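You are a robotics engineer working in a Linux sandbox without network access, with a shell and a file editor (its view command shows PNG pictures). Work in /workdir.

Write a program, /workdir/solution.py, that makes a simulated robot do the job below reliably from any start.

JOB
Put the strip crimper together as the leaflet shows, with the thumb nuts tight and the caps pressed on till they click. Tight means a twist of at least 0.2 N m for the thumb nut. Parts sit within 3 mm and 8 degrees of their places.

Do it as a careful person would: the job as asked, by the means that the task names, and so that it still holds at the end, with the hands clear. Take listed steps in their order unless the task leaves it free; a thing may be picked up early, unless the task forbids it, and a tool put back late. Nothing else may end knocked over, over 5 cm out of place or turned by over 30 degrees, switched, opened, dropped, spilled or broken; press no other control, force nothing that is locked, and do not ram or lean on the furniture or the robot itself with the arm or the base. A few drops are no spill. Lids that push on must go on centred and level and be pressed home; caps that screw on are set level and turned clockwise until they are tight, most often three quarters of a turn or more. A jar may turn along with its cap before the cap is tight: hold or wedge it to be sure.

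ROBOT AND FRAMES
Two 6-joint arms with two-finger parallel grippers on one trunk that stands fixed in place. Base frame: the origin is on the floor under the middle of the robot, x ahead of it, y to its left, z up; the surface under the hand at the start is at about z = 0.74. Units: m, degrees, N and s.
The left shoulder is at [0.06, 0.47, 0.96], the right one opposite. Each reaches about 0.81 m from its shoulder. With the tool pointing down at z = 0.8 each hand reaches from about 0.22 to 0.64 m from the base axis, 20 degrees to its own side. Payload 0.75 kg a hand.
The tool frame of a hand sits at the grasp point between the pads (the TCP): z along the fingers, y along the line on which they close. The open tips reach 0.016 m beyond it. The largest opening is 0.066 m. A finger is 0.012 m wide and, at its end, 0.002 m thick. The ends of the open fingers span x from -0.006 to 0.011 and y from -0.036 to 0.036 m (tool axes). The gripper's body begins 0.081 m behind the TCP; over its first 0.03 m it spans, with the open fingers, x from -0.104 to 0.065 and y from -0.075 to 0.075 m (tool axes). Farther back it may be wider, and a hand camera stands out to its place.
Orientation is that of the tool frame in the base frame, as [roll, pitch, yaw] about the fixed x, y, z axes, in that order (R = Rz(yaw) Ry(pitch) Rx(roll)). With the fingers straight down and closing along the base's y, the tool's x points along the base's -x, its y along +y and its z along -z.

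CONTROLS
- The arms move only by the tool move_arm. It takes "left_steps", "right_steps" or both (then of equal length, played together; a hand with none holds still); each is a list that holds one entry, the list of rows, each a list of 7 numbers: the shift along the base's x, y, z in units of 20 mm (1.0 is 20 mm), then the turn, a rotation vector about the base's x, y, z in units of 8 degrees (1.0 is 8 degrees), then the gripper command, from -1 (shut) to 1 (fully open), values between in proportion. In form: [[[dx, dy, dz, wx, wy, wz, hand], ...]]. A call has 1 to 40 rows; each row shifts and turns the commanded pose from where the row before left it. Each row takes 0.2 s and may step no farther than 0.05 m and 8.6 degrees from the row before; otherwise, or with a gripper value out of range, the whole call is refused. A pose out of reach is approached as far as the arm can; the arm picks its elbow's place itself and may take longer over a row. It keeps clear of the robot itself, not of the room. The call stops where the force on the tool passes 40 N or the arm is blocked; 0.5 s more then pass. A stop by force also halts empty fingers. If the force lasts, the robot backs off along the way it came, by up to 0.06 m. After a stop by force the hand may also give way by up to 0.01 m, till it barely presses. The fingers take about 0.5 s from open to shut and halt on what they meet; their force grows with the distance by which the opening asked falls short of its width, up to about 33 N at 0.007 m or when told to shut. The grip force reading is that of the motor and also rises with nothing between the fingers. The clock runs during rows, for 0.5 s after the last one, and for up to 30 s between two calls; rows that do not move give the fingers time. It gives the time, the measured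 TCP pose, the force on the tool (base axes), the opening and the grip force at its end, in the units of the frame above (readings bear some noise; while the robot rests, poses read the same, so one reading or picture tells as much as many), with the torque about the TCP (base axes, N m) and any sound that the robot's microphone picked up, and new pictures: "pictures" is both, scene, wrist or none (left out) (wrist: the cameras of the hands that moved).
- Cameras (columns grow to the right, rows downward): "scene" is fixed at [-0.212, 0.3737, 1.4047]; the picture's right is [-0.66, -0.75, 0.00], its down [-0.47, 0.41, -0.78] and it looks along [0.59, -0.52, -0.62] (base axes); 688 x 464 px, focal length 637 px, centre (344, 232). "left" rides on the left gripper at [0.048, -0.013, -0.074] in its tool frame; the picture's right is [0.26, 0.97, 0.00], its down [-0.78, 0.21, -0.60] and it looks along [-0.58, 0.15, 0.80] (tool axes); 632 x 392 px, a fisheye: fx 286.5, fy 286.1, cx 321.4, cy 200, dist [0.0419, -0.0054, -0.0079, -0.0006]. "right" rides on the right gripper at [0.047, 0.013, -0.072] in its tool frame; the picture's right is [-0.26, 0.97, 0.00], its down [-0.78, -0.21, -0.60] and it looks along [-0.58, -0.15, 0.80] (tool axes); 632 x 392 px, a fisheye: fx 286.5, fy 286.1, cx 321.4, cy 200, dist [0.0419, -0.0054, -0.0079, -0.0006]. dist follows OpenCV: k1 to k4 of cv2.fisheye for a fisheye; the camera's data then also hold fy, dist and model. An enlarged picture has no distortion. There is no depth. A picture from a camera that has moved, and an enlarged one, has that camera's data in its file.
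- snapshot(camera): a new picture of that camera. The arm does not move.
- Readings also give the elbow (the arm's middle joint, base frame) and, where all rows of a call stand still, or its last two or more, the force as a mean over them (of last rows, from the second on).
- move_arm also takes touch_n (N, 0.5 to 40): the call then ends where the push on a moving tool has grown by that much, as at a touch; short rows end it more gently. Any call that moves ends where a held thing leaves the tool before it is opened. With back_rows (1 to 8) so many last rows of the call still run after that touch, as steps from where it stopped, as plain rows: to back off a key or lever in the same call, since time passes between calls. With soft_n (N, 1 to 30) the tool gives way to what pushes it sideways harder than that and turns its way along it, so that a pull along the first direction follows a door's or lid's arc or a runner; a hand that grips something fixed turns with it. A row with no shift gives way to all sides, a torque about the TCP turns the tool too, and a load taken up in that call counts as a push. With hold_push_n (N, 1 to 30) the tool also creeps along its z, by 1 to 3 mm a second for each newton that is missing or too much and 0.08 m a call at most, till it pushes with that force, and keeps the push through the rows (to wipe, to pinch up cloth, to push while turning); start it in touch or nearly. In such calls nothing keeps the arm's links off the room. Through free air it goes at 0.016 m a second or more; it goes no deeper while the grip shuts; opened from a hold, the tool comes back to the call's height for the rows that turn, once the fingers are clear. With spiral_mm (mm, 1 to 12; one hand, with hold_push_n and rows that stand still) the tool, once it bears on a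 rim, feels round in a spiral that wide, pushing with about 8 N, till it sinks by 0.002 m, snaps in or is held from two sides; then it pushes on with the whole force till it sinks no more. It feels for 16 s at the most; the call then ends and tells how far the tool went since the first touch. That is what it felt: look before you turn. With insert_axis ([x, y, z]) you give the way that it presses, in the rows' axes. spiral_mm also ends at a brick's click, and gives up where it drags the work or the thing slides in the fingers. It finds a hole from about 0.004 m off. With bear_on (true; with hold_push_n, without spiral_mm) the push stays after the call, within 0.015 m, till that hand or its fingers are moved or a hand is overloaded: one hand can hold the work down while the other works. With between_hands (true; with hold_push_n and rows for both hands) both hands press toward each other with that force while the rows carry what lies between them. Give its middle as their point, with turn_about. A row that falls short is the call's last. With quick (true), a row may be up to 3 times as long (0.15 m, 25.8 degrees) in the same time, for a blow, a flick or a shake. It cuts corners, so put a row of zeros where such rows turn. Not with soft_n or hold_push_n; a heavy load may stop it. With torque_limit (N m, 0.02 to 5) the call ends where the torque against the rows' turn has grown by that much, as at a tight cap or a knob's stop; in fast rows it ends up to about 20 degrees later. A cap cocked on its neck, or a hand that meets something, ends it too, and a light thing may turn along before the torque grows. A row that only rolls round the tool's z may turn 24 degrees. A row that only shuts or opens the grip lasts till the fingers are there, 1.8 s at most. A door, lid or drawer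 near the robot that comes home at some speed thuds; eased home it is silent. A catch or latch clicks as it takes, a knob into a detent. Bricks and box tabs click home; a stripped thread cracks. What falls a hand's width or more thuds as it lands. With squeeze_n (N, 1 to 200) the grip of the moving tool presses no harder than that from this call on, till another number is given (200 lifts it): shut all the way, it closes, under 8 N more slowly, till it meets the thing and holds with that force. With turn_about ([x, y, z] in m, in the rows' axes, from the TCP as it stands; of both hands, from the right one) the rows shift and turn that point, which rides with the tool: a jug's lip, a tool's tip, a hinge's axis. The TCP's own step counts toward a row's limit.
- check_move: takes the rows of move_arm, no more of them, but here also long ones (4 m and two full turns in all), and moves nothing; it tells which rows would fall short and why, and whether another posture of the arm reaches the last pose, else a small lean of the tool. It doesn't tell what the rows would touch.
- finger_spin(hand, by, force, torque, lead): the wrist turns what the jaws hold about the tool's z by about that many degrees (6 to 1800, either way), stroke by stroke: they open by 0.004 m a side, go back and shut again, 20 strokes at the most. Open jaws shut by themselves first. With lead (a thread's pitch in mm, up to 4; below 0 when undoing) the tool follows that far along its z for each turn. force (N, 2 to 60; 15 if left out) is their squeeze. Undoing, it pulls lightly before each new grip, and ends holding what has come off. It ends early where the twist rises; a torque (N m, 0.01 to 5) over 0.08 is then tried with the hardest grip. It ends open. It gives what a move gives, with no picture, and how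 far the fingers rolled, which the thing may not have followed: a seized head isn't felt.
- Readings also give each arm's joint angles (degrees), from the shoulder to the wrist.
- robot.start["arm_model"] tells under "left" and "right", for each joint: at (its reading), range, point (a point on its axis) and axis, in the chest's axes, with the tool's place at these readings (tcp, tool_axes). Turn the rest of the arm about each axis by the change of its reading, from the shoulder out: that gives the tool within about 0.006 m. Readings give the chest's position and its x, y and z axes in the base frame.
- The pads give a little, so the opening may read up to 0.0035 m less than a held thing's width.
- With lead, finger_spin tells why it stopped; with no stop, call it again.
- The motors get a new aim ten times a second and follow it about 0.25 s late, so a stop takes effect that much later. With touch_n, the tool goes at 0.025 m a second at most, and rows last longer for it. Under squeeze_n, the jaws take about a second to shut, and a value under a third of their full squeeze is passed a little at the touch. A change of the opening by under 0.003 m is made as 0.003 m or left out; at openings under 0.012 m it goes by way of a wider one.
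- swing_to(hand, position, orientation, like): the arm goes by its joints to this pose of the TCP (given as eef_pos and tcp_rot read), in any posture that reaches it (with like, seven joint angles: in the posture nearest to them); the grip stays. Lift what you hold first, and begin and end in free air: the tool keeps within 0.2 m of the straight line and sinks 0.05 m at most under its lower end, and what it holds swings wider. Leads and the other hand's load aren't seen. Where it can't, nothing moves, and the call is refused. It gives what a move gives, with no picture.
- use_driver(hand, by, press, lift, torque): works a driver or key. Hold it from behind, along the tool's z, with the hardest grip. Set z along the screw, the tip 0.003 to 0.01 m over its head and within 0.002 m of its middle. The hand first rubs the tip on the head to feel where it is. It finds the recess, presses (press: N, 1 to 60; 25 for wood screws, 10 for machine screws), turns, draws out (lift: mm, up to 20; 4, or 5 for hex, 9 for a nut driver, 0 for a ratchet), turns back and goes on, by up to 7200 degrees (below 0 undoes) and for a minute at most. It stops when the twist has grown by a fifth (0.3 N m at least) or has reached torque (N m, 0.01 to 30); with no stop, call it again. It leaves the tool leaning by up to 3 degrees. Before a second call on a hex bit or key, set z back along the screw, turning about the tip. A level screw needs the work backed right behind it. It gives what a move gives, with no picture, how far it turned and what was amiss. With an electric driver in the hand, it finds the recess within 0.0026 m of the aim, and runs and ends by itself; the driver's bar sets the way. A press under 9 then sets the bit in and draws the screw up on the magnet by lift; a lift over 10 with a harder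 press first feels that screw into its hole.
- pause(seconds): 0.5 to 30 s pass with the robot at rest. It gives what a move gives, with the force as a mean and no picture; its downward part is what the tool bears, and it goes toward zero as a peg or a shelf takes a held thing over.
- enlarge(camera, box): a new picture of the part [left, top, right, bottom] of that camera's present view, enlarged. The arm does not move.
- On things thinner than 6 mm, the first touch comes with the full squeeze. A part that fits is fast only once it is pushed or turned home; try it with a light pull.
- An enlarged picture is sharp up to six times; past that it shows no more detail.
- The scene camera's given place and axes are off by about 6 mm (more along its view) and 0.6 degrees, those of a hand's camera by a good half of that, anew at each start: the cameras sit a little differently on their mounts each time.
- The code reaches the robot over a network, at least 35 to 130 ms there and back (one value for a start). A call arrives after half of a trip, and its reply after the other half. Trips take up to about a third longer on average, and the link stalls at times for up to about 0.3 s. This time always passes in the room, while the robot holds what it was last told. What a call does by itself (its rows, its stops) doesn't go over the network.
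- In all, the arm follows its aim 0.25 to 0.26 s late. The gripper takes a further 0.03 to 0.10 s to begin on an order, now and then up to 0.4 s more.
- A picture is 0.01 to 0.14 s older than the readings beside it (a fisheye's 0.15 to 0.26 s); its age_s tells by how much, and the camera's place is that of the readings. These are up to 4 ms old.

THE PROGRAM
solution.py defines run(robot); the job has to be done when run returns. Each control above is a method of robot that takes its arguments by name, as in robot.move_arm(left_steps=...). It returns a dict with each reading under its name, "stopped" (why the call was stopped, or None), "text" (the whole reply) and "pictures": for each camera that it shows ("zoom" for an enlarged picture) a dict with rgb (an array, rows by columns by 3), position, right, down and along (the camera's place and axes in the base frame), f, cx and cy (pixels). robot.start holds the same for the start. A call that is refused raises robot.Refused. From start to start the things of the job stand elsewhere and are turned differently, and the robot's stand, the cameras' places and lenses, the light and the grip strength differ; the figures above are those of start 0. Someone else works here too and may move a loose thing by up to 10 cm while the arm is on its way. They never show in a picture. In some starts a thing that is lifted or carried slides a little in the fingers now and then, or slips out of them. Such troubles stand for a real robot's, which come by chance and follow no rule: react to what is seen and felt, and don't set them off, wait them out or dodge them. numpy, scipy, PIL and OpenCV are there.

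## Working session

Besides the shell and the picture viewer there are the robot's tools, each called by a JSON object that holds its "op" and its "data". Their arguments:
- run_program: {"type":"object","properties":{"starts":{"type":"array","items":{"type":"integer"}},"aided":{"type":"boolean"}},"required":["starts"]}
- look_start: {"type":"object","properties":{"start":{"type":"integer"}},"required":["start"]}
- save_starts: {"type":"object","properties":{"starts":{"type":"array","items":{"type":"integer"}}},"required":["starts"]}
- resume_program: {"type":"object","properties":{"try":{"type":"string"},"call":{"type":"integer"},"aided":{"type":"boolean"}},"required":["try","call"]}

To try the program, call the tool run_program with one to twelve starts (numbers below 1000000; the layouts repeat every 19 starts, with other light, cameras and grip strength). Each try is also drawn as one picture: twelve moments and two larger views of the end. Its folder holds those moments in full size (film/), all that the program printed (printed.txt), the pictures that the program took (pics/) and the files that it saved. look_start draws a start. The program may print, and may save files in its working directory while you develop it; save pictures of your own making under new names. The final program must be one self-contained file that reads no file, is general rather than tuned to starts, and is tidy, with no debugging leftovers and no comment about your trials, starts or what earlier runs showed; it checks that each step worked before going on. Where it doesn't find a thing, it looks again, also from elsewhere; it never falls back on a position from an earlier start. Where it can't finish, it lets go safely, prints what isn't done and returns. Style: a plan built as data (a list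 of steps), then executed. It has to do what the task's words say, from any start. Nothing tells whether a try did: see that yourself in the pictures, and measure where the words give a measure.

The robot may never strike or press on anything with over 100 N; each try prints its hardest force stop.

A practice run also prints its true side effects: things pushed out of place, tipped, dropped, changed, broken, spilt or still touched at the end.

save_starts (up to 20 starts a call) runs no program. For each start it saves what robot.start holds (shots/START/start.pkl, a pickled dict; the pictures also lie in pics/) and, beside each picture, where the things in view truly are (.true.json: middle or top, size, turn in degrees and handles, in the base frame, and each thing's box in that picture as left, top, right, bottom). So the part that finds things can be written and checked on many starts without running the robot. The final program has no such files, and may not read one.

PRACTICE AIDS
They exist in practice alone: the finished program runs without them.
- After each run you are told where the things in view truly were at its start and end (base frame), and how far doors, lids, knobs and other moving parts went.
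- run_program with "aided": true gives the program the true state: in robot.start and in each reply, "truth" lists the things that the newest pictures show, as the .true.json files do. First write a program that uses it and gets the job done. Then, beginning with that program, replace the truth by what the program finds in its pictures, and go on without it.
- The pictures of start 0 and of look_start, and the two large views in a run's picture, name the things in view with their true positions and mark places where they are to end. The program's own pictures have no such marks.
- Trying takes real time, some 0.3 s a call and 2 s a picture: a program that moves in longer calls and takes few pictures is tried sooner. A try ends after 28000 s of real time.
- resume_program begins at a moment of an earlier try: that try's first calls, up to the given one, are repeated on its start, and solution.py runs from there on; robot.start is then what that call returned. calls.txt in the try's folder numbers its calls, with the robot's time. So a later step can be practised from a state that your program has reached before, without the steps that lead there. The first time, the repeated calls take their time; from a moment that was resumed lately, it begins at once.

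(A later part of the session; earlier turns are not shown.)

```bash
cd /workdir && cat src/7_job.py
```

```text
# ------------------------------------------------------------------------------------------------- the plan

# A step sets a part on a post.  `gates` are the heights above the base at which its foot meets something that it
# has to slide over, `seat` is where its foot ends, and `finish` names what makes it fast.
Step = namedtuple('Step', 'kind post gates seat finish', defaults=('slide_home',))
PLAN = [
    Step(SLEEVE, STUD_A, (.053,), 0),
    Step(SLEEVE, STUD_C, (.053,), 0),
    Step(BUSH, STUD_B, (.053,), 0),
    Step(COLLAR, STUD_B, (.034,), 0),
    Step(COLLAR, SHAFT, (.073,), 0),
    Step(PLAIN, STUD_B, (.034,), .009),
    Step(DRIVING, SHAFT, (.073, .033), .009),
    Step(GUIDE, PIN_A, (.039,), 0),
    Step(GUIDE, PIN_B, (.039,), 0),
    Step(GREEN_CAP, PIN_A, (.039,), .0305, 'press'),
    Step(GREEN_CAP, PIN_B, (.039,), .0305, 'press'),
    Step(BRIDGE, STUD_B._replace(name='studs', x=0), (.056, .053, .044), .034),
    Step(NUT, STUD_B, (.053,), .041, 'screw'),
    Step(NUT, STUD_A, (.053,), .041, 'screw'),
    Step(NUT, STUD_C, (.053,), .041, 'screw'),
    Step(KNOB, SHAFT, (.061, .056), .044),
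    Step(RED_CAP, SHAFT, (.073,), .0645, 'press'),
]

# How each kind is taken: the fingertips' height above its foot, its width between them, and the headings of the
# hand in its frame, as (first, step).
Hold = namedtuple('Hold', 'height width headings', defaults=((0, 5 * DEG),))
HOLDS = {
    SLEEVE: Hold(.013, .016), BUSH: Hold(.013, .012), GUIDE: Hold(.012, .022), COLLAR: Hold(.0025, .026),
    GREEN_CAP: Hold(.0035, .016), RED_CAP: Hold(.003, .022), NUT: Hold(.002, .026),
    PLAIN: Hold(.008, .046, (0, 20 * DEG)), DRIVING: Hold(.008, .046, (0, 20 * DEG)),
    KNOB: Hold(.007, .05, (30 * DEG, 60 * DEG)), BRIDGE: Hold(-.005, .04, (0, 180 * DEG)),
}
ROOM = .011         # by so much the fingers open wider than a part
TABLE = .74
CLEAR = TABLE + .115    # what passes at this height clears everything on the table
REACH = .563        # so far from its shoulder a hand gets with ease at the table from straight above
THREAD = .046       # a nut slides down to this height by itself
STROKE = 158 * DEG  # the wrist rolls so far either way
# The reading of the twist, in N m, that shows a nut to be tight at the first try, at the second and so on.  It has to
# lie above 0.2 by the wrist's friction and by its noise, which counts for less the more often it is read.
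TIGHT = .33, .31, .29, .27, .25, .23


def hand_points(width):
    """Points on the outside of a hand that is open round something, and on its fingers as they hold that."""
    opening = min(width + ROOM, WIDEST)
    faces = (HALF_WIDTH, INNER_FACE, width), (HALF_WIDTH, INNER_FACE, opening), (OUTER_HALF_WIDTH, OUTER_FACE, opening)
    points = [(x * (half[0] + half[1] * d), y * (apart / 2 + face[0] + face[1] * d), -d) for half, face, apart in faces
              for d in (0, .004, .008, .013, .02, .03, .045, .06) for x in (-1, 0, 1) for y in (-1, 1)]
    points += [(x, y * (opening / 2 + out), -.05) for x in (-.024, -.008, .008, .024) for y in (-1, 1)
               for out in (.008, .022, .036, .05)]
    points += product((.032, .058), (-.024, 0, .024), (-.075,))
    points += product(np.linspace(-.107, .062, 9), np.linspace(-.075, .075, 7), (-.097,))
    return np.array(points)


def grasp(kind, yaw, lean=0.):
    """The pose of a hand that holds a part, in the part's frame."""
    height = max(HOLDS[kind].height, .002 + .006 * np.sin(lean)) if lean else HOLDS[kind].height
    return pose(downward(yaw, lean), EZ * height - radial(yaw) * TIPS[0, 3] * (kind is NUT))


def grasps(part, lean=0.):
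    """The poses in the room at which a hand may hold a part."""
    first, step = HOLDS[part.kind].headings
    level = upright(part.T[:3, 3], heading(part.T))
    return [level @ grasp(part.kind, first + yaw, lean) for yaw in np.arange(0, 2 * np.pi - 1e-3, step)]


def above(part, hand, gap):
    """The pose straight above that of a hand at which its fingertips clear a part's top by a gap."""
    return shift(EZ * (part.T[2, 3] + part.kind.height + gap - hand[2, 3])) @ hand


def lean_for(reach):
    """How far a hand has to lean to get at a place so far from its shoulder."""
    return np.arcsin(min((reach - REACH) / .18 + .05, .7)) if reach > REACH else 0.


def extent(kind):
    """The radius of a ball round a part's middle that shows it with some margin."""
    return .11 if kind is BRIDGE else 1.5 * max(kind.radius, kind.height / 2) + .005


def scatter(T, axes, distance):
    """Poses that lie round another along two axes."""
    return [shift((a * axes[0] + b * axes[1]) * distance) @ T for a, b in product((-1, 0, 1), repeat=2) if a or b]


def posts_of(kind, T):
    """Upright cylinders (x, y, radius, bottom, top) that stand in for a part."""
    if kind is BRIDGE:
        return [(*apply(T, EX * x)[:2], .021, T[2, 3], T[2, 3] + kind.height) for x in np.linspace(-.076, .076, 11)]
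    return [(*T[:2, 3], np.max(r), T[2, 3] + z0, T[2, 3] + z1 + kind.dome) for r, z0, z1 in kind.solids]


class Job:
    def __init__(self, robot):
        self.robot = robot
        self.right, self.left = self.arms = Arm(robot, 'right'), Arm(robot, 'left')
        self.base = None        # its pose
        self.trays = []         # their poses
        self.loose = []         # the parts that lie about
        self.fitted = []        # the parts on the base, with their poses in its frame
        self.held = None        # the part in a hand, with its pose in that hand
        self.fast = False       # whether the present step's part has clicked or is tight
        self.blocked = []       # poses of a hand at which something was in its way
        self.missed = {}        # where a part of each kind was last missed
        self.busy = self.right  # the arm that is over the table; the other one is parked

    # ---- getting to know the arms and the table

    def park(self, arm):
        arm.rise(CLEAR)
        arm.travel(pose(downward(0), [.3, arm.shoulder[1] * .9, TABLE + .21]))

    def use(self, arm):
        if arm is not self.busy:
            self.park(self.busy)
            self.busy = arm
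        return arm

    def go_over(self, arm, hand):
        """Takes a hand, and what it holds, over everything else to a pose or to where it is above that."""
        clear = CLEAR + (max(self.held.T[2, 3], 0) if self.held else 0)
        self.use(arm).rise(clear)
        arm.travel(arm.over(hand, clear))

    def survey(self, x, y, yaw=0.):
        arm = self.right if y < -.03 else self.left
        arm.grip = WIDEST
        self.go_over(arm, arm.view(np.array([x, y, TABLE]), .35, yaw))
        return arm.look()

    def prepare(self):
        mounts = []
        for arm in self.arms:
            arm.anchor()
            arm.grip = .04
            self.park(arm)
            for lean in 0, -20 * DEG, 20 * DEG:
                arm.glide(pose(downward(0, lean), arm.hand()[:3, 3]))
                look = arm.look(arm.hand()[:3, 3], .045)
                mount = fit_mount(look)
                if mount.match > .8:
                    break
            else:
                raise Trouble(f'the {arm.side} camera does not show its fingers')
            mounts.append(mount)
            arm.mount = inv(mount.T)
            arm.gains = white_balance(look)
        self.busy = self.left
        looks = [self.survey(x, y) for x, y in zip(cycle((.37, .46)), np.arange(.37, -.74, -.1))]
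        share, slab = max((blue_slab(look, TABLE) for look in looks), key=lambda slab: slab[0])
        if share < .3:
            raise Trouble('the base is not to be seen')
        middle, sightings = slab[:3, 3], []
        for arm, distance, yaw, lean in [(self.right, .35, 0, -20), (self.right, .28, -70, -10),
                                         (self.right, .26, 0, 10), (self.right, .24, 70, 0), (self.right, .22, 20, -10),
                                         (self.left, .42, 0, 10), (self.left, .44, -25, 20)]:
            try:
                self.go_over(arm, arm.view(middle, distance, arm.bearing(middle) + yaw * DEG, lean * DEG))
            except Trouble:
                continue
            look = arm.look()
            if any(seen.arm is arm for seen, _ in sightings):
                fit = fit_edges(look.picture, inv(arm.camera()) @ self.base, base_model, arm.covers(arm.opening),
                                [DEG] * 3 + [.006] * 3, .01)
            else:
                fit = fit_base_afresh(look, TABLE)
            log('base', arm.side, round(fit.match, 2), level=2)  #D
            if fit.match > .62:
                sightings.append((look, fit))
                self.base = calibrate(self.arms, mounts, sightings, TABLE)
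                middle = self.base[:3, 3]
        if not all(any(look.arm is arm for look, _ in sightings) for arm in self.arms):
            raise Trouble('the base could not be measured')
        log('calibrated', len(sightings), self.base[:3, 3].round(4), round(heading(self.base) / DEG, 1), *[(a.offsets / DEG).round(1) for a in self.arms])  #D
        self.loose = distinct([part for look in looks for part in self.loose_in(look)])
        self.trays = find_trays(looks, TABLE)
        log('trays', *[(T[:2, 3].round(3), round(heading(T) / DEG, 1)) for T in self.trays], 'gains', *[a.gains.round(2) for a in self.arms])  #D
        log('stock', len(self.loose), *[f'{p.kind.name[:8]} {p.T[0, 3]:.2f},{p.T[1, 3]:.2f} {p.match:.2f};' for p in self.loose])  #D

    def loose_in(self, look):
        seen = spot(look, TABLE, [part for kind in LOOKS for part in self.stock(kind)])
        return [part for part in seen if (abs(apply(inv(self.base), part.middle)[:2]) > BASE_HALF).any()]

    def note(self, look):
        """Puts right what is known of the loose parts; gives those that the look shows."""
        self.trays = [refit_tray(look, tray) for tray in self.trays]
        seen, known = self.loose_in(look), []
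        camera, covered = inv(look.arm.camera(look.q)), look.arm.covers(look.opening)
        for part in self.loose:
            X = apply(camera @ part.T, circle(part.kind.radius, part.kind.height, 8)[:, 0])
            if (look.picture.shows(look.picture.pixel(X), 10) & ~covered(X)).all():
                part.match *= .6
            if part.match > .25 and not any(new.kind is part.kind and norm(new.middle - part.middle) < .012
                                            for new in seen):
                known.append(part)
        self.loose = distinct(seen + known)
        return [part for part in seen if part in self.loose]

    # ---- keeping clear

    def obstacles(self, but=None):
        """Upright cylinders (x, y, radius, bottom, top) for what stands on the table."""
        top = self.base[2, 3]
        found = [(*apply(self.base, [x, y, 0])[:2], .014, TABLE, top)
                 for x in np.linspace(-.088, .088, 10) for y in np.linspace(-.048, .048, 6)]
        found += [(*apply(self.base, [post.x, post.y, 0])[:2], post.radius, top, top + post.height) for post in POSTS]
        for part in self.fitted:
            found += posts_of(part.kind, self.base @ part.T)
        for part in (part for kind in LOOKS for part in self.stock(kind) if part is not but):
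            found += posts_of(part.kind, part.T)
        return np.array(found)

    @contextmanager
    def trying(self, hand):
        """Remembers the pose of a hand if something goes wrong there, so that another is tried next."""
        try:
            yield
        except (Trouble, self.robot.Refused):
            self.blocked.append(hand)
            raise

    def crowding(self, hand, width, obstacles):
        """How near a hand that comes down to this pose gets to things, to the leaflet behind them or to the robot."""
        X = apply(hand, hand_points(width))
        near = obstacles[norm(obstacles[:, :2] - hand[:2, 3]) < .2]
        gaps = np.maximum(norm(X[:, None, :2] - near[:, :2]) - near[:, 2], X[:, 2:] - near[:, 4] + MM).min(0)
        rims = np.array([np.maximum(abs(beyond_rim(tray, X)) - TRAY_WALL / 2, 2 * (X[:, 2] - tray[2, 3])).min()
                         for tray in self.trays])
        behind = (X[:, 0] - .4 * (X[:, 2] - TABLE)).max() - obstacles[:, 0].max() - .03
        before = .23 + .03 * abs(hand[0, 1]) - apply(hand, -EZ * .1)[0]
        tried = sum(norm((hand - other)[:3, 3]) < .015 and abs(hand[:3, 1] @ other[:3, 1]) > .96
                    for other in self.blocked)
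        return (3 * np.sum(np.clip(1 - gaps / .008, 0, 3) ** 2) + 12 * np.sum(np.clip(1 - rims / .006, 0, 2) ** 2)
                + max(behind, 0) / .01 + max(before, 0) / .001 + 4 * tried)

    def easiest(self, arm, hands, cost):
        """Of some poses of a hand, the one within reach that costs least."""
        best, least = None, np.inf
        for rank, hand in sorted(((cost(hand), hand) for hand in hands), key=lambda pair: pair[0]):
            q = arm.solve(hand) if rank < least else None
            if q is not None and rank + .3 * q[5] ** 2 + .3 * abs(q[5] - arm.q[5]) < least:
                best, least = hand, rank + .3 * q[5] ** 2 + .3 * abs(q[5] - arm.q[5])
        return best

    # ---- finding a part

    def arm_for(self, part):
        right, left = (arm.reach(part.middle) for arm in self.arms)
        return self.right if right < max(left, .62) else self.left

    def stock(self, kind):
        """The surest sightings of a kind, as many as are still to be fitted."""
        wanted = sum(step.kind is kind for step in PLAN) - sum(part.kind is kind for part in self.fitted)
        return sorted((part for part in self.loose if part.kind is kind), key=lambda part: -part.match)[:wanted]

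    def choose(self, kind):
        """The loose part of a kind that is nearest to the right hand."""
        return min((part for part in self.stock(kind) if part.match > .5),
                   key=lambda part: self.right.reach(part.middle) + .3 * (part.match < .6), default=None)

    def search(self, kind):
        """Goes over the table again, seeing it from other sides, till a part of a kind shows."""
        for x, yaw in (.42, 0), (.32, -50), (.5, 40):
            for y in sorted(np.arange(.45, -.8, -.13), key=lambda y: abs(y - self.missed.get(kind, EX)[1])):
                try:
                    self.note(self.survey(x, y, yaw * DEG * np.sign(y + .03)))
                except Trouble:
                    continue
                if self.choose(kind):
                    return self.choose(kind)
        raise Trouble(f'no {kind.name} is to be seen')

    def find(self, kind):
        """A part of a kind, with a fresh look at it by the hand that is to take it."""
        for _ in range(6):
            part = self.choose(kind) or self.search(kind)
            arm = self.arm_for(part)
            arm.grip = WIDEST
            for distance, lean in (.28 if kind is BRIDGE else .2, -12 * DEG), (.3, 5 * DEG):
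                self.go_over(arm, arm.view(part.middle, distance, lean=lean))
                look = arm.look()
                for seen in self.note(look):
< truncated lines 289-492 >
...post.x, post.y, 0] for post in POSTS]), key=arm.reach)
            log('far', round(arm.reach(far), 3))  #D
            if arm.reach(far) < REACH + .009:
                return
            way = -radial(arm.bearing(far)) * (arm.reach(far) - REACH - .002)
            shaft, obstacles = apply(self.base, [SHAFT.x, SHAFT.y, height]), self.obstacles()
            hands = [pose(downward(yaw, lean_for(arm.reach(shaft))), shaft) for yaw in np.arange(0, 360, 10) * DEG]
            hand = self.easiest(arm, hands, lambda hand: self.crowding(hand, 2 * SHAFT.radius, obstacles)
                                + 5 * abs(hand[:3, 0] @ unit(way)))
            if hand is None:
                break
            arm.grip = WIDEST
            self.go_over(arm, hand)
            self.measure_base()
            hand[:3, 3] = apply(self.base, [SHAFT.x, SHAFT.y, height])
            arm.grip = 2 * SHAFT.radius + ROOM
            arm.place(shift(EZ * (SHAFT.height + .004 - height)) @ hand, (0, 0, 0), 1.2 * MM)
            arm.glide(hand, .006, free=False)
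            arm.rest(4, grip=0)
            if abs(arm.opening - 2 * SHAFT.radius) < .004:
                arm.haul(way)
            self.base = shift((arm.hand() - hand)[:3, 3] * [1, 1, 0]) @ self.base
            arm.rest()
            arm.rest(3, grip=2 * SHAFT.radius + ROOM)
            arm.rise(CLEAR)
            arm.grip = WIDEST
            self.find_base()
        raise Trouble('the base stays out of reach')

    def turns_for(self, step):
        """The headings, in the base's frame, at which a part may be set on."""
        if step.kind is BRIDGE:
            return [0.]
        mate = {DRIVING: PLAIN, KNOB: DRIVING}.get(step.kind)
        if mate is None:
            return np.arange(0, 360, 10) * DEG
        phase = next(heading(part.T) for part in self.fitted if part.kind is mate)
        return phase + np.arange(0, 360, 60) * DEG if mate is DRIVING else -phase + np.arange(10, 360, 20) * DEG

    def hand_at(self, step, height, yaw):
        """The pose of the hand at which its part is on the step's post, with its foot at a height."""
        return self.base @ upright([step.post.x, step.post.y, height], yaw) @ inv(self.held.T)

    def foot(self, step):
        """Where the foot of the held part is, from the foot of its post."""
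        return (inv(self.base) @ self.right.hand() @ self.held.T)[:3, 3] - [step.post.x, step.post.y, 0]

    def bring_over(self, step):
        """Takes the held part to just above its post; gives its heading in the base's frame."""
        arm, obstacles = self.right, self.obstacles()

        def cost(hand):
            camera = apply(inv(self.base) @ hand, arm.mount[:3, 3])
            return self.crowding(hand, HOLDS[step.kind].width, obstacles) + norm(camera[:2] / BASE_HALF) ** 2

        hand = self.easiest(arm, [self.hand_at(step, step.seat, yaw) for yaw in self.turns_for(step)], cost)
        if hand is None:
            raise Trouble(f'the {step.post.name} is out of reach')
        yaw = heading(inv(self.base) @ hand @ self.held.T)
        self.go_over(arm, hand)
        self.measure_held()
        self.measure_base()
        arm.glide(self.hand_at(step, (SHAFT if step.kind is BRIDGE else step.post).height + .005, yaw))
        return yaw

    def pass_gate(self, step, gate, yaw):
        """Gets the held part's foot over the end of a post: aims, dips, and tries again if it stands on top.

        A part with teeth or flats is rocked about its axis, and turned a little at later tries.
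        Gives the heading that worked.
        """
        arm, keyed = self.right, step.kind in (DRIVING, KNOB)

        def on_top():
            return self.foot(step)[2] > gate - 3 * MM and norm(self.foot(step)[:2]) < 1.8 * MM

        for yaw in yaw + np.radians([0, 0, 0, 4, -4, 0, 9, -9, 18, -18, 30]) * keyed:
            self.measure_held()
            self.measure_base()
            focus = self.held.T[:3, 3]
            arm.place(self.hand_at(step, gate + 1.5 * MM, yaw), focus, .5 * MM)
            before = self.foot(step)  #D
            arm.nudge(self.hand_at(step, gate - 2.5 * MM, yaw), focus, rows=2, free=False)
            dipped = self.foot(step)  #D
            for force in 2.5, 5:
                if on_top():
                    arm.push(self.hand_at(step, min(self.foot(step)[2], gate), yaw), force, 2)
            pushed = self.foot(step)  #D
            for angle in arm.q[5] + np.radians([3, -3, 0]):
                if keyed and on_top():
                    arm.roll(angle, 2 * DEG)
            log('gate', gate, 'from', ((before - EZ * gate) / MM).round(1), 'dip', ((dipped - EZ * gate) / MM).round(1), 'push', ((pushed - EZ * gate) / MM).round(1), 'to', ((self.foot(step) - EZ * gate) / MM).round(1), arm.force)  #D
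            if self.foot(step)[2] < gate - 2.8 * MM:
                return yaw
            arm.glide(self.hand_at(step, gate + .004, yaw))
        raise Trouble(f'the {step.kind.name} does not go on the {step.post.name}')

    def slide_home(self, step, yaw):
        self.right.glide(self.hand_at(step, step.seat - MM, yaw), .005, free=False)
        for force in 3, 6:
            if self.foot(step)[2] > step.seat + 1.5 * MM:
                self.right.push(self.hand_at(step, self.foot(step)[2], yaw), force)
        log('seat', ((self.foot(step) - EZ * step.seat) / MM).round(2), self.right.force)  #D
        if self.foot(step)[2] > step.seat + .0025:
            self.measure_held()
            if self.foot(step)[2] > step.seat + .0025:
                raise Trouble(f'the {step.kind.name} sticks on the {step.post.name}')
        self.let_go()

    def press(self, step, yaw):
        """Presses a cap on, harder and harder, till it clicks."""
        arm = self.right
        for force in 5, 8, 11, 14, 18, 22, 26:
            arm.push(self.hand_at(step, max(self.foot(step)[2], step.seat), yaw), force)
            log('press', force, (self.foot(step) / MM).round(2), arm.force, arm.heard)  #D
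            if self.is_fast(step):
                return self.let_go()
        raise Trouble(f'the {step.kind.name} does not click')

    def screw(self, step, yaw):
        """Sets a nut on its thread and runs it down stroke by stroke, then tightens it."""
        arm, stiff, twists = self.right, False, []
        if self.foot(step)[2] > THREAD - MM:
            arm.glide(self.hand_at(step, THREAD, yaw), .005, free=False)
            arm.push(self.hand_at(step, self.foot(step)[2], yaw), 3)
            self.measure_held()
        for _ in range(20):
            nut = arm.hand() @ self.held.T
            if stiff:
                twists.append(self.tighten())
                self.fast = max(twists) > min(TIGHT[:len(twists)])
                stiff = twists[-1] > .12
            else:
                stiff = self.stroke(slowly=self.foot(step)[2] < step.seat + .002)
            log('stroke', stiff, (self.foot(step) / MM).round(1), arm.force, np.round(twists, 2), arm.heard)  #D
            strayed = stiff or norm((arm.hand() @ self.held.T - nut)[:2, 3]) > 2.5 * MM
            self.let_go(ROOM if strayed or self.fast else .008)
            if self.fast:
                return
            if strayed:     # fingers that slip on the nut creep off its middle, and would catch on it going back
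                arm.glide(shift(EZ * .012) @ self.round_nut(nut))
            arm.roll(-STROKE)
            self.grip_nut(upright(nut[:3, 3], heading(nut)), firmly=stiff)
        raise Trouble(f'the {step.kind.name} does not get tight')

    def stroke(self, slowly):
        """Turns the nut clockwise as far as the wrist goes; tells whether it has begun to bear."""
        arm = self.right
        for angle in np.arange(STROKE, arm.q[5], -16 * DEG)[::-1] if slowly else [STROKE]:
            before = arm.hand()[:2, 3]
            try:
                arm.roll(angle, (9 if slowly else 23) * DEG, torque_limit=.15)
            except Trouble:
                if 'torque' not in (arm.reply['stopped'] or ''):
                    raise
                arm.anchor()
                return True
            log('roll', round((arm.q[5] - angle) / DEG, 1), arm.twist, round(norm(arm.hand()[:2, 3] - before) / MM, 1), level=2)  #D
            if arm.twist > .2 or slowly and norm(arm.hand()[:2, 3] - before) > 1.7 * MM:
                return True
        return False

    def round_nut(self, T):
        """The pose at which the right hand, turned as it is, has a nut on the axis of its wrist."""
        return shift(T[:3, 3] + EZ * .004) @ grasp(NUT, heading(self.right.hand()) + np.pi)

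    def grip_nut(self, T, firmly):
        """Takes a nut on its stud anew; nearer to the middle of the fingertips than the wrist's axis it slips less."""
        fit = fit_part(self.right.look(apply(T, EZ * NUT.height / 2), extent(NUT)), NUT, T,
                       [2 * DEG, 2 * DEG, 5 * DEG, .002, .002, .002], .002, scatter(T, (EX, EY), .002), NUT.period / 2)
        if fit.match < .6:
            raise Trouble(f'the {NUT.name} is not where it was')
        self.shut_on(Part(NUT, fit.T), self.round_nut(fit.T) @ shift(-EX * TIPS[0, 3] / 2 * firmly))

    def tighten(self):
        """Turns the nut degree by degree till it is tight or the fingers have slipped; gives the twist that it took."""
        arm, start, twists = self.right, self.right.q[5], [0, 0]
        for angle in np.arange(2, 28, 1.4) * DEG:
            arm.roll(start + angle)
            twists.append(arm.twist)
            if np.mean(twists[-3:]) > max(TIGHT):
                break
        log('twists', twists[2:])  #D
        return np.convolve(twists, [1 / 3] * 3).max()

    # ---- checking a step, and going on after trouble

    def is_fast(self, step):
        clicked = 'snap' in self.right.heard or 'click' in self.right.heard
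        return {'slide_home': True, 'press': clicked, 'screw': self.fast}[step.finish]

    def on_post(self, step, yaw):
        """The step's part as it is seen on its post, at whatever height, or None."""
        kind = step.kind
        T = self.base @ upright([step.post.x, step.post.y, step.seat], yaw)
        for lifts in [0], np.arange(.002, step.gates[0] - step.seat + .004, .004):
            look = self.right.look(apply(T, EZ * (kind.height + lifts[-1]) / 2), extent(kind) + lifts[-1] / 2)
            first, *others = (shift(EZ * lift) @ T for lift in lifts)
            fit = fit_part(look, kind, first, [DEG, DEG, 5 * DEG, .001, .001, .002], .002,
                           others + scatter(first, (EX, EY), .0015), kind.period / 2 * (kind is not BRIDGE))
            log('check', round(fit.match, 2), (untwist(inv(T) @ fit.T) / ([DEG] * 3 + [MM] * 3)).round(1))  #D
            if fit.match > .6 and norm((fit.T - T)[:2, 3]) < .004:
                return Part(kind, fit.T)
        return None

    def accept(self, step, part):
        """Takes note of a part if it is fast and in its place."""
        T = inv(self.base) @ part.T
        if self.is_fast(step) and T[2, 3] < step.seat + .0025 and T[2, 2] > np.cos(5 * DEG):
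            self.fitted.append(Part(step.kind, T))
            return True
        return False

    def finish(self, step, yaw):
        getattr(self, step.finish)(step, yaw)
        self.right.rise(self.base[2, 3] + SHAFT.height + .012)
        self.right.rest(2, grip=WIDEST)
        part = self.on_post(step, yaw)
        if not (part and self.accept(step, part)):
            raise Trouble(f'the {step.kind.name} is not in its place')

    def attempt(self, step):
        if self.held is None:
            self.draw_near()
            self.fetch(step.kind)
        yaw = self.bring_over(step)
        checkpoint(self, 'hover')  #D
        with self.trying(self.hand_at(step, step.seat, yaw)):
            for gate in step.gates:
                yaw = self.pass_gate(step, gate, yaw)
            self.finish(step, yaw)

    def free_hand(self, step):
        """Gets the hand clear and empty after some trouble; what is on its post stays there."""
        arm = self.busy
        arm.anchor()
        if self.held and not self.holds():
            self.loose.append(Part(self.held.kind, upright([*arm.hand()[:2, 3], TABLE + SURFACES]), .55))
            self.held = None
        if self.held and arm is self.right:
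            foot = self.foot(step)
            if norm(foot[:2]) < .005 and foot[2] < step.gates[0] - .003:
                self.let_go()
        arm.rise(CLEAR)
        arm.anchor()
        arm.grip = 0 if self.held else WIDEST
        if arm is self.right:
            self.find_base()
        if self.held:
            self.set_down(self.free_spot(Part(self.held.kind, arm.hand() @ self.held.T)))

    def go_on(self, step):
        """Goes on with a step that went wrong, from wherever its part has got to."""
        arm, point = self.right, apply(self.base, [step.post.x, step.post.y, step.seat])
        if self.busy is arm:
            arm.grip = WIDEST
            self.go_over(arm, arm.view(point, .2, lean=-12 * DEG))
            self.measure_base()
            part = self.on_post(step, 0)
            if part and self.accept(step, part):
                return None
            if part:
                hand = self.choose_grasp(part)
                with self.trying(hand):
                    self.take(part, hand)
                if step.finish != 'slide_home' and self.foot(step)[2] < step.gates[0] - .003:
                    return self.finish(step, heading(inv(self.base) @ part.T))
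        return self.attempt(step)

    def carry_out(self, step):
        self.fast, self.right.heard, failed = False, '', None
        for _ in range(8):
            try:
                if failed is None:
                    return self.attempt(step)
                self.free_hand(step)
                return self.go_on(step)
            except (Trouble, self.robot.Refused) as trouble:
                log('TROUBLE', trouble)  #D
                failed = trouble
        raise Trouble(failed)

    def leave(self, step):
        """Sets down what is still held and takes the hands clear."""
        for _ in range(4):
            try:
                if self.held:
                    self.free_hand(step)
            except (Trouble, self.robot.Refused) as trouble:
                print(f'While setting a part down: {trouble}.')
        try:
            self.busy.anchor()
            self.park(self.busy)
        except (Trouble, self.robot.Refused) as trouble:
            print(f'The hand could not be taken clear: {trouble}.')


def run(robot):
    job, steps = Job(robot), list(PLAN)
    try:
        job.prepare()
        while steps:
            checkpoint(job, len(PLAN) - len(steps))  #D
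            job.carry_out(steps[0])
            steps.pop(0)
        print('The strip crimper is assembled.')
    except (Trouble, robot.Refused) as trouble:
        print(f'Stopped: {trouble}. Not done: {", ".join(step.kind.name for step in steps)}.')
    job.leave(steps[0] if steps else None)
```

```bash
cd /workdir && sed -n 280,400p src/7_job.py
```

```text
        """A part of a kind, with a fresh look at it by the hand that is to take it."""
        for _ in range(6):
            part = self.choose(kind) or self.search(kind)
            arm = self.arm_for(part)
            arm.grip = WIDEST
            for distance, lean in (.28 if kind is BRIDGE else .2, -12 * DEG), (.3, 5 * DEG):
                self.go_over(arm, arm.view(part.middle, distance, lean=lean))
                look = arm.look()
                for seen in self.note(look):
                    if seen.kind is kind and norm(seen.middle - part.middle) < .025:
                        return seen
                log('gone', kind.name, part.middle.round(3))  #D
            part.match, self.missed[kind] = min(part.match, .5), part.middle
        raise Trouble(f'no {kind.name} stays in sight')

    # ---- taking a part

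    def choose_grasp(self, part, lean=0.):
        """The best way to hold a part; next to a rim that may be a little higher or to one side."""
        arm, kind, obstacles = self.busy, part.kind, self.obstacles(but=part)
        usual = grasps(part, lean)

        def cost(hand):
            odd = norm(apply(inv(hand), part.middle) - apply(inv(usual[0]), part.middle))
            return self.crowding(hand, HOLDS[kind].width, obstacles) + odd / .0015

        hands = usual
        if kind is BRIDGE:
            up = max(part.T[2, 3] + 1.2 * MM - usual[0][2, 3], 0) * (part.T[2, 3] < TABLE + (TRAY_FLOOR + RESTS) / 2)
            hands = [shift(EZ * up) @ hand for hand in usual]
            seat = self.base @ shift([0, SHAFT.y, .06]) @ inv(part.T)
            hands = [hand for hand in hands if arm.solve(seat @ hand) is not None] or hands
        elif any(abs(beyond_rim(tray, part.middle)) < kind.radius + .012 for tray in self.trays):
            ups = np.arange(0, min(kind.height - kind.dome - HOLDS[kind].height - .0015, .008), .0035)
            sides = (0,) if kind is NUT else (-.0025, 0, .0025)
            hands = [shift(EZ * up) @ hand @ shift(EX * x) for hand in usual for up in ups for x in sides]
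        hand = self.easiest(arm, hands, cost)
        if hand is None:
            raise Trouble(f'no way to take the {kind.name}')
        log('grasp', kind.name, arm.side, 'yaw', round(wrap(heading(hand) + np.pi) / DEG), 'lean', round(lean / DEG), 'cost', round(cost(hand), 1))  #D
        return hand

    def take(self, part, hand):
        """Brings a hand down round a part, with a last look at it from close above, and grips it."""
        arm, kind = self.busy, part.kind
        arm.grip = min(HOLDS[kind].width + ROOM, WIDEST)
        self.go_over(arm, above(part, hand, .016))
        arm.glide(above(part, hand, .016), .02)
        fit = fit_part(arm.look(part.middle, extent(kind)), kind, part.T,
                       [.4 * DEG, .4 * DEG, 3 * DEG, .002, .002, .002], .003, scatter(part.T, (EX, EY), .003))
        log('close', round(fit.match, 2), ((fit.T - part.T)[:3, 3] / MM).round(1))  #D
        if fit.match < .55:
            raise Trouble(f'the {kind.name} is not where it was')
        before, after = (upright(T[:3, 3], heading(T) * bool(kind.period)) for T in (part.T, fit.T))
        part.T, hand = fit.T, after @ inv(before) @ hand
        self.shut_on(part, hand)

    def shut_on(self, part, hand):
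        """Puts the open fingers right round a part and shuts them."""
        arm, stuck = self.busy, 0
        if arm.hand()[2, 3] > hand[2, 3] + .005:
            arm.place(above(part, hand, .003), (0, 0, 0), 1.2 * MM)
            arm.glide(hand, .006, free=False)
        error = -EZ
        for attempt in range(9):
            before, error = error, apply(inv(hand), arm.hand()[:3, 3])
            log('down', (error / MM).round(1), level=2)  #D
            if (abs(error) < np.array([1.1, 1.3, .8]) * MM * (1 + .2 * attempt)).all():
                break
            stuck += error[2] < min(-2.5 * MM, before[2] + .6 * MM)
            if stuck == 3 or attempt == 8:
                raise Trouble(f'something is in the way of the fingers at the {part.kind.name}')
            arm.nudge(hand, (0, 0, 0), free=error[2] > -2.5 * MM)
        arm.rest(4, grip=0)
        log('shut', (error / MM).round(1), 'opening', arm.opening, arm.reply[arm.side + '_grasp_force'])  #D
        self.held = Part(part.kind, inv(arm.hand()) @ part.T)
        self.held.T[1, 3] = 0
        if not self.holds():
            self.let_go()
            raise Trouble(f'the fingers missed the {part.kind.name}')

    def pick(self, part, lean=0.):
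        hand = self.choose_grasp(part, lean)
        with self.trying(hand):
            self.take(part, hand)
        self.loose.remove(part)
        self.busy.glide(shift(EZ * .02) @ self.busy.hand(), .008)

    def holds(self):
        return self.held is not None and abs(self.busy.opening + 1.2 * MM - HOLDS[self.held.kind].width) < 1.3 * MM

    def measure_held(self):
        """Finds how the part lies in the fingers; it may have slid or turned there."""
        arm, kind = self.busy, self.held.kind
        if not self.holds():
            raise Trouble(f'the {kind.name} has slipped out of the fingers')
        hand, spread = arm.hand(), [3 * DEG] * 3 + [.002] * 3
        T = hand @ self.held.T
        middle = apply(T, EZ * kind.height / 2)
        fit = fit_part(arm.look(middle, extent(kind)), kind, T, spread, .002, scatter(T, hand[:3, [0, 2]].T, .0025))
        if fit.match < .7:
            log('held?', round(fit.match, 2))  #D
            starts = [hand @ shift([x, 0, z]) @ turn(EY * tilt * DEG) @ self.held.T
                      for x in (-.003, 0, .003) for z in np.arange(-.003, .016, .003) for tilt in (-16, -8, 0, 8, 16)]
            again = fit_part(arm.look(middle, extent(kind) + .012), kind, T, spread, .0025, starts)
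            fit = again if again.match > fit.match + .05 else fit
        log('held', round(fit.match, 2), fit.count, 'moved', (untwist(inv(T) @ fit.T) / ([DEG] * 3 + [MM] * 3)).round(1), 'at', ((inv(arm.hand()) @ fit.T)[:3, 3] / MM).round(2), 'axis', ((inv(arm.hand()) @ fit.T)[:2, 2] / DEG).round(1))  #D
        if fit.match < .5:
            raise Trouble(f'the {kind.name} does not lie in the fingers as it should')
        self.held.T = inv(hand) @ fit.T

    def let_go(self, room=ROOM):
        self.busy.rest()
        self.busy.rest(3, grip=HOLDS[self.held.kind].width + room)
        self.held = None

    # ---- bringing a part within the right hand's reach

    def free_spot(self, part):
        """A free place among the trays that the busy hand gets at, if may be within the right hand's easy reach."""
        middles = np.array([T[:2, 3] for T in [self.base] + self.trays])
```

```bash
cd /workdir && sed -n 400,500p src/7_job.py; cat src/6_detect.py
```

```text
        middles = np.array([T[:2, 3] for T in [self.base] + self.trays])
        low, high = np.maximum(middles.min(0) - [.17, .13], [.275, -1]), middles.max(0) + .1
        grid = plane(np.arange(low[0], high[0], .005), np.arange(low[1], high[1], .005), TABLE).reshape(-1, 3)
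        room = [norm(grid[:, :2] - [x, y]) - r - .5 * (top - TABLE) for x, y, r, _, top in self.obstacles(but=part)]
        room += [norm((grid - hand[:3, 3])[:, :2]) - .01 for hand in self.blocked]
        for tray in self.trays:
            room.append(abs(beyond_rim(tray, grid)) + .008)
            grid[beyond_rim(tray, grid) < 0, 2] += TRAY_FLOOR
        room, reach = np.min(room, 0) - part.kind.radius, self.busy.reach(grid)
        cost = np.clip((.03 - room) / .008, 0, None) ** 2 + 2 * norm(grid - part.middle) + 1e3 * (reach > .66)
        cost += np.clip((reach - max(REACH - .015, self.busy.reach(part.middle))) / .04, 0, None) ** 2
        cost += (self.right.reach(grid) > REACH - .015) * (150 * self.right.reach(grid) - 75)
        log('spot', grid[cost.argmin()].round(3), round(cost.min(), 1))  #D
        return grid[cost.argmin()]

    def set_down(self, point):
        arm, kind, obstacles = self.busy, self.held.kind, self.obstacles()
        point = point + EZ * max(-self.held.T[2, 3], 0)     # where the fingertips reach lower than the part
        hands = [upright(point, yaw) @ inv(self.held.T) for yaw in np.arange(0, 360, 10) * DEG]
        hand = self.easiest(arm, hands, lambda hand: self.crowding(hand, HOLDS[kind].width, obstacles))
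        with self.trying(shift(point)):
            if hand is None:
                raise Trouble(f'no way to set the {kind.name} down')
            self.go_over(arm, hand)
            self.measure_held()
            hand = upright(point, heading(arm.hand() @ self.held.T)) @ inv(self.held.T)
            arm.glide(shift(EZ * .012) @ hand, .02)
            arm.glide(shift(-EZ * 2 * MM) @ hand, .003, free=False)
            T = arm.hand() @ self.held.T
            log('set down', ((T[:3, 3] - point) / MM).round(1), arm.force)  #D
            if T[2, 3] > point[2] + .005:
                raise Trouble(f'something is in the way of the {kind.name}')
        self.loose.append(Part(kind, upright(T[:3, 3], heading(T))))
        self.let_go()

    def fetch(self, kind):
        """Gets a part of a kind into the right hand."""
        for _ in range(5):
            part, arm = self.find(kind), self.busy
            if arm is self.right and arm.reach(part.middle) < REACH:
                return self.pick(part)
            point = self.free_spot(part)
            self.pick(part, lean_for(max(arm.reach(part.middle), arm.reach(point))))
            self.set_down(point)
        raise Trouble(f'the {kind.name} stays out of reach')

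    # ---- setting a part on the base

    def fit_base(self, look, base, spread, reach):
        """Fits the base near a pose, past the fingers and whatever else hides it."""
        camera, fingers = self.right.camera(), self.right.covers(look.opening)
        parts = [(part.kind, base @ part.T) for part in self.fitted]
        parts += [(self.held.kind, self.right.hand() @ self.held.T)] if self.held else []
        bodies = [(x, y, r + MM, z0 - MM, z1 + .5 * MM) for kind, T in parts for x, y, r, z0, z1 in posts_of(kind, T)]

        def covered(X):
            return fingers(X) | behind_cylinders(apply(camera, X), camera[:3, 3], bodies)
        fit = fit_edges(look.picture, inv(camera) @ base, base_model, covered, spread, reach)
        log('base', round(fit.match, 2), fit.count, (untwist(inv(self.base) @ camera @ fit.T) / ([DEG] * 3 + [MM] * 3)).round(2), level=1 + (reach > .005 and fit.match < .65))  #D
        return fit._replace(T=camera @ fit.T)

    def measure_base(self):
        look = self.right.look(apply(self.right.camera(), [0, 0, .1]), 1)
        fit = self.fit_base(look, self.base, [.15 * DEG, .15 * DEG, DEG, .003, .003, .001], .004)
        if fit.match < .6:
            raise Trouble('the base is not where it was')
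        self.base = fit.T

    def find_base(self):
        """Finds the base from high up, also if it has been moved."""
        arm, middle = self.right, self.base[:3, 3]
        for yaw in 0, 50, -50:
            self.go_over(arm, arm.view(middle, .36, arm.bearing(middle) + yaw * DEG))
            look, starts = arm.look(), [self.base]
            share, slab = blue_slab(look, TABLE)
            if share > .15:
                middle = np.r_[slab[:2, 3], self.base[2, 3]]
                slab = upright(middle, heading(self.base) + wrap(heading(slab) - heading(self.base), np.pi))
                starts += [slab] + scatter(slab, slab[:3, :2].T, .012)
            spread = [.15 * DEG, .15 * DEG, 6 * DEG, .02, .02, .002]
            fit = max((self.fit_base(look, start, spread, .008) for start in starts), key=lambda fit: fit.match)
            if fit.match > .65:
                self.base = fit.T
                return
        raise Trouble('the base is not to be seen')

    def draw_near(self):
        """Draws the base toward the robot by its shaft, if the right hand cannot get at all its posts from above."""
        arm = self.right
        height = max([.03] + [part.T[2, 3] + part.kind.height + .004 for part in self.fitted
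                              if part.kind in (DRIVING, KNOB)])
        for _ in range(3):
            far = max(apply(self.base, [[post.x, post.y, 0] for post in POSTS]), key=arm.reach)
            log('far', round(arm.reach(far), 3))  #D
            if arm.reach(far) < REACH + .009:
                return
            way = -radial(arm.bearing(far)) * (arm.reach(far) - REACH - .002)
            shaft, obstacles = apply(self.base, [SHAFT.x, SHAFT.y, height]), self.obstacles()
            hands = [pose(downward(yaw, lean_for(arm.reach(shaft))), shaft) for yaw in np.arange(0, 360, 10) * DEG]
            hand = self.easiest(arm, hands, lambda hand: self.crowding(hand, 2 * SHAFT.radius, obstacles)
                                + 5 * abs(hand[:3, 0] @ unit(way)))
# --------------------------------------------------------------------------------------- finding parts

# What each kind shows from above: the rings on its top, the colour of the band between two radii as ranges of
# log(red / green), log(blue / green) and log(brightness), and the share of its edges that can be told from afar.
Looks = namedtuple('Looks', 'rings band colour plain', defaults=(1.,))
BLACK, PALE = ((-.22, .22), (-.28, .22), (0, 4.75)), ((-.25, .2), (-.17, .2), (4.35, 9))
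RED = (.45, 2), (-.28, .2), (0, 9)
LOOKS = {
    SLEEVE: Looks((3.6, 7.8), (4.5, 7), BLACK, .9),
    KNOB: Looks((6.3,), (8, 18), BLACK),
    BUSH: Looks((3.7, 5.7), (4.2, 5.2), ((-.4, .25), (-.2, .2), (4.1, 9))),
    PLAIN: Looks((6.3,), (8, 17), PALE),
    BRIDGE: Looks((12.4,), (14, 18), PALE),
    COLLAR: Looks((6.7, 12.7), (8, 11.5), ((.25, .9), (-.85, -.15), (0, 9)), .85),
    GUIDE: Looks((3.6, 10.8), (5, 9.5), ((0, .4), (-1.9, -.55), (0, 9)), .8),
    NUT: Looks((3.7, 12.5), (5, 11), ((-.08, .45), (-1.4, -.15), (0, 9))),
    GREEN_CAP: Looks((7.9,), (0, 6), ((-1.5, -.3), (-1.2, -.3), (0, 9))),
    RED_CAP: Looks((10.9,), (0, 9), RED),
    DRIVING: Looks((6.3,), (7.3, 9), RED),
}
CELL = MM
SURFACES = 2 * MM       # trays and mats lie about this much, give or take as much, above the table
RESTS = .013            # the height of the blocks that the bridge plate comes on


@dataclass(eq=False)
class Part:
    kind: Kind
    T: np.ndarray
    match: float = 1.

    @property
    def middle(self):
        return apply(self.T, EZ * self.kind.height / 2)


def footprint(look, height):
    """The ranges of x and y that a picture shows on a level plane."""
    camera, picture = look.arm.camera(look.q), look.picture
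    corners = (np.array([[0, 0], [0, 1], [1, 0], [1, 1]]) * picture.size - picture.centre) / picture.focal
    rays = unit(np.c_[corners, np.ones(4)] @ camera[:3, :3].T)
    hits = camera[:2, 3] + rays[:, :2] * ((camera[2, 3] - height) / np.maximum(-rays[:, 2], .5))[:, None]
    return (np.arange(low, high, CELL) for low, high in zip(hits.min(0), hits.max(0)))


def edge_field(rgb):
    """Colour edges as complex numbers: the square of their contrast, at twice the angle of their normal."""
    logs = np.log(rgb + 20)
    return ((cv2.Sobel(logs, -1, 0, 1) + 1j * cv2.Sobel(logs, -1, 1, 0)) ** 2).mean(2) / 64


def agreement(field, kernel):
    """How well edges run as a kernel has them, at each place."""
    return sum(cv2.filter2D(np.float32(part(field)), -1, part(kernel), borderType=cv2.BORDER_CONSTANT)
               for part in (np.real, np.imag))


def ring_kernel(inner, outer):
    half = int(outer) + 2
    at = np.add.outer(np.arange(-half, half + 1), 1j * np.arange(-half, half + 1))
    weight = np.clip(abs(at) - inner + 1, 0, 1) * np.clip(outer - abs(at) + 1, 0, 1)
    return weight / weight.sum() * np.exp(2j * np.angle(at))


def fit_part(look, kind, T, spread, reach, others=(), turned=0., covered=None):
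    """Fits a part near the pose `T` in the room, or near some `others`; it may be `turned` that much either way."""
    camera, covered = look.arm.camera(look.q), covered or look.arm.covers(look.opening)
    fits = []
    for start in T, *others:
        start = inv(camera) @ start
        if kind.period and turned:
            turns = np.arange(-turned, turned, min(kind.period / 8, 3 * DEG))
            start = best_pose(look.picture, [start @ turn(EZ * angle) for angle in turns], kind.model, covered, 4)
        fits.append(fit_edges(look.picture, start, kind.model, covered, spread, reach, pivot=EZ * kind.height / 2))
    fit = max(fits, key=lambda fit: fit.match * fit.count)
    return fit._replace(T=camera @ fit.T, match=min(fit.match / kind.clarity, 1))


def spot(look, table, expected=()):
    """The parts that stand upright in a picture; those that are `expected` also if glare washes their colour out."""
    eye, level = look.arm.camera(look.q)[:3, 3], table + .02
    xs, ys = footprint(look, level)
    rgb, seen = flattened(look, level, xs, ys)
    field = edge_field(rgb)
    field = field / (abs(field) + .02 ** 2) * seen
    logs = np.log(rgb + 10)
    shades = logs[..., 0] - logs[..., 1], logs[..., 2] - logs[..., 1], logs.mean(2)
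    found = []
    for kind, foot in *((kind, table + SURFACES) for kind in LOOKS), (BRIDGE, table + RESTS):
        rings, band, colour, plain = LOOKS[kind]
        top = foot + kind.height - kind.dome
        scale = (eye[2] - level) / (eye[2] - top)
        centres = eye[:2] + (plane(xs, ys, 0)[..., :2] - eye[:2]) / scale
        right_colour = np.all([(shade > low) & (shade < high) for shade, (low, high) in zip(shades, colour)], 0)
        share = cv2.filter2D(np.float32(right_colour & seen), -1, abs(ring_kernel(*np.multiply(band, scale))))
        for part in expected:
            if part.kind is kind:
                share = np.maximum(share, .85 * (norm(centres - part.middle[:2]) < .018))
        if share.max() < .6:
            continue
        roundness = np.min([agreement(field, ring_kernel(r * scale, r * scale)) for r in rings], 0)
        score = roundness * share * (share > .6)
        peaks = np.argwhere((score > .42) & (score == cv2.dilate(score, np.ones((15, 15)))))
        for i, j in sorted(peaks, key=lambda peak: -score[tuple(peak)])[:5]:
            T = upright([*centres[i, j], foot])
            if kind is BRIDGE:
                turns = [T @ turn(EZ * angle) @ shift(-EX * SHAFT.x) for angle in np.arange(0, 360, 2) * DEG]
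                camera = look.arm.camera(look.q)
                T = camera @ best_pose(look.picture, [inv(camera) @ T for T in turns], kind.model,
                                       look.arm.covers(look.opening), 5)
            fit = fit_part(look, kind, T, [.4 * DEG, .4 * DEG, 5 * DEG, .004, .004, .003], .003,
                           turned=kind.period / 2 * (kind is not BRIDGE))
            match = min(fit.match / plain, 1)
            if match > .6 and abs(fit.T[2, 3] - foot) < .009:
                found.append(Part(kind, fit.T, match * score[i, j] ** .5))
    return distinct(found)


def distinct(parts):
    """Of sightings that stand in each other's place, the best."""
    kept = []
    for part in sorted(parts, key=lambda part: -part.match):
        if all(norm((part.middle - other.middle)[:2]) > .8 * (part.kind.radius + other.kind.radius) for other in kept):
            kept.append(part)
    return kept


def find_trays(looks, table):
    """The poses of the trays, from pictures that together show the table."""
    cell, top = 2 * MM, table + TRAY_RIM
    xs, ys = np.arange(.1, .75, cell), np.arange(-.8, .5, cell)
    fields, seen = zip(*((edge_field(rgb), seen) for rgb, seen in (flattened(look, top, xs, ys) for look in looks)))
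    field = sum(f / (abs(f) + .03 ** 2) * s for f, s in zip(fields, seen)) / np.maximum(sum(seen), 1)
    yaws, scores, trays = np.arange(-45, 45, 1.5) * DEG, [], []
    for yaw in yaws:
        places, normals = (TRAY_EDGES[:, k] @ rot(EZ * yaw).T for k in (0, 2))
        kernel = np.zeros((191, 191), complex)
        kernel[(*(np.round(places[:, :2] / cell).astype(int) + 95).T,)] = (normals @ [1, 1j, 0]) ** 2 / len(places)
        scores.append(agreement(field, kernel))
    scores = np.array(scores)
    while scores.max() > .68:
        k, i, j = np.unravel_index(scores.argmax(), scores.shape)
        trays.append(upright([xs[i], ys[j], top], yaws[k]))
        scores[:, (abs(xs - xs[i])[:, None] < .24) & (abs(ys - ys[j]) < .24)] = 0
    return trays


def refit_tray(look, tray):
    """The pose of a tray, put right if a picture shows enough of its rim."""
    camera = look.arm.camera(look.q)
    fit = fit_edges(look.picture, inv(camera) @ tray, lambda eye: TRAY_EDGES, look.arm.covers(look.opening),
                    [.01 * DEG, .01 * DEG, DEG, .003, .003, .0001], .006)
    return upright((camera @ fit.T)[:3, 3], heading(camera @ fit.T)) if fit.count > 25 and fit.match > .6 else tray
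```

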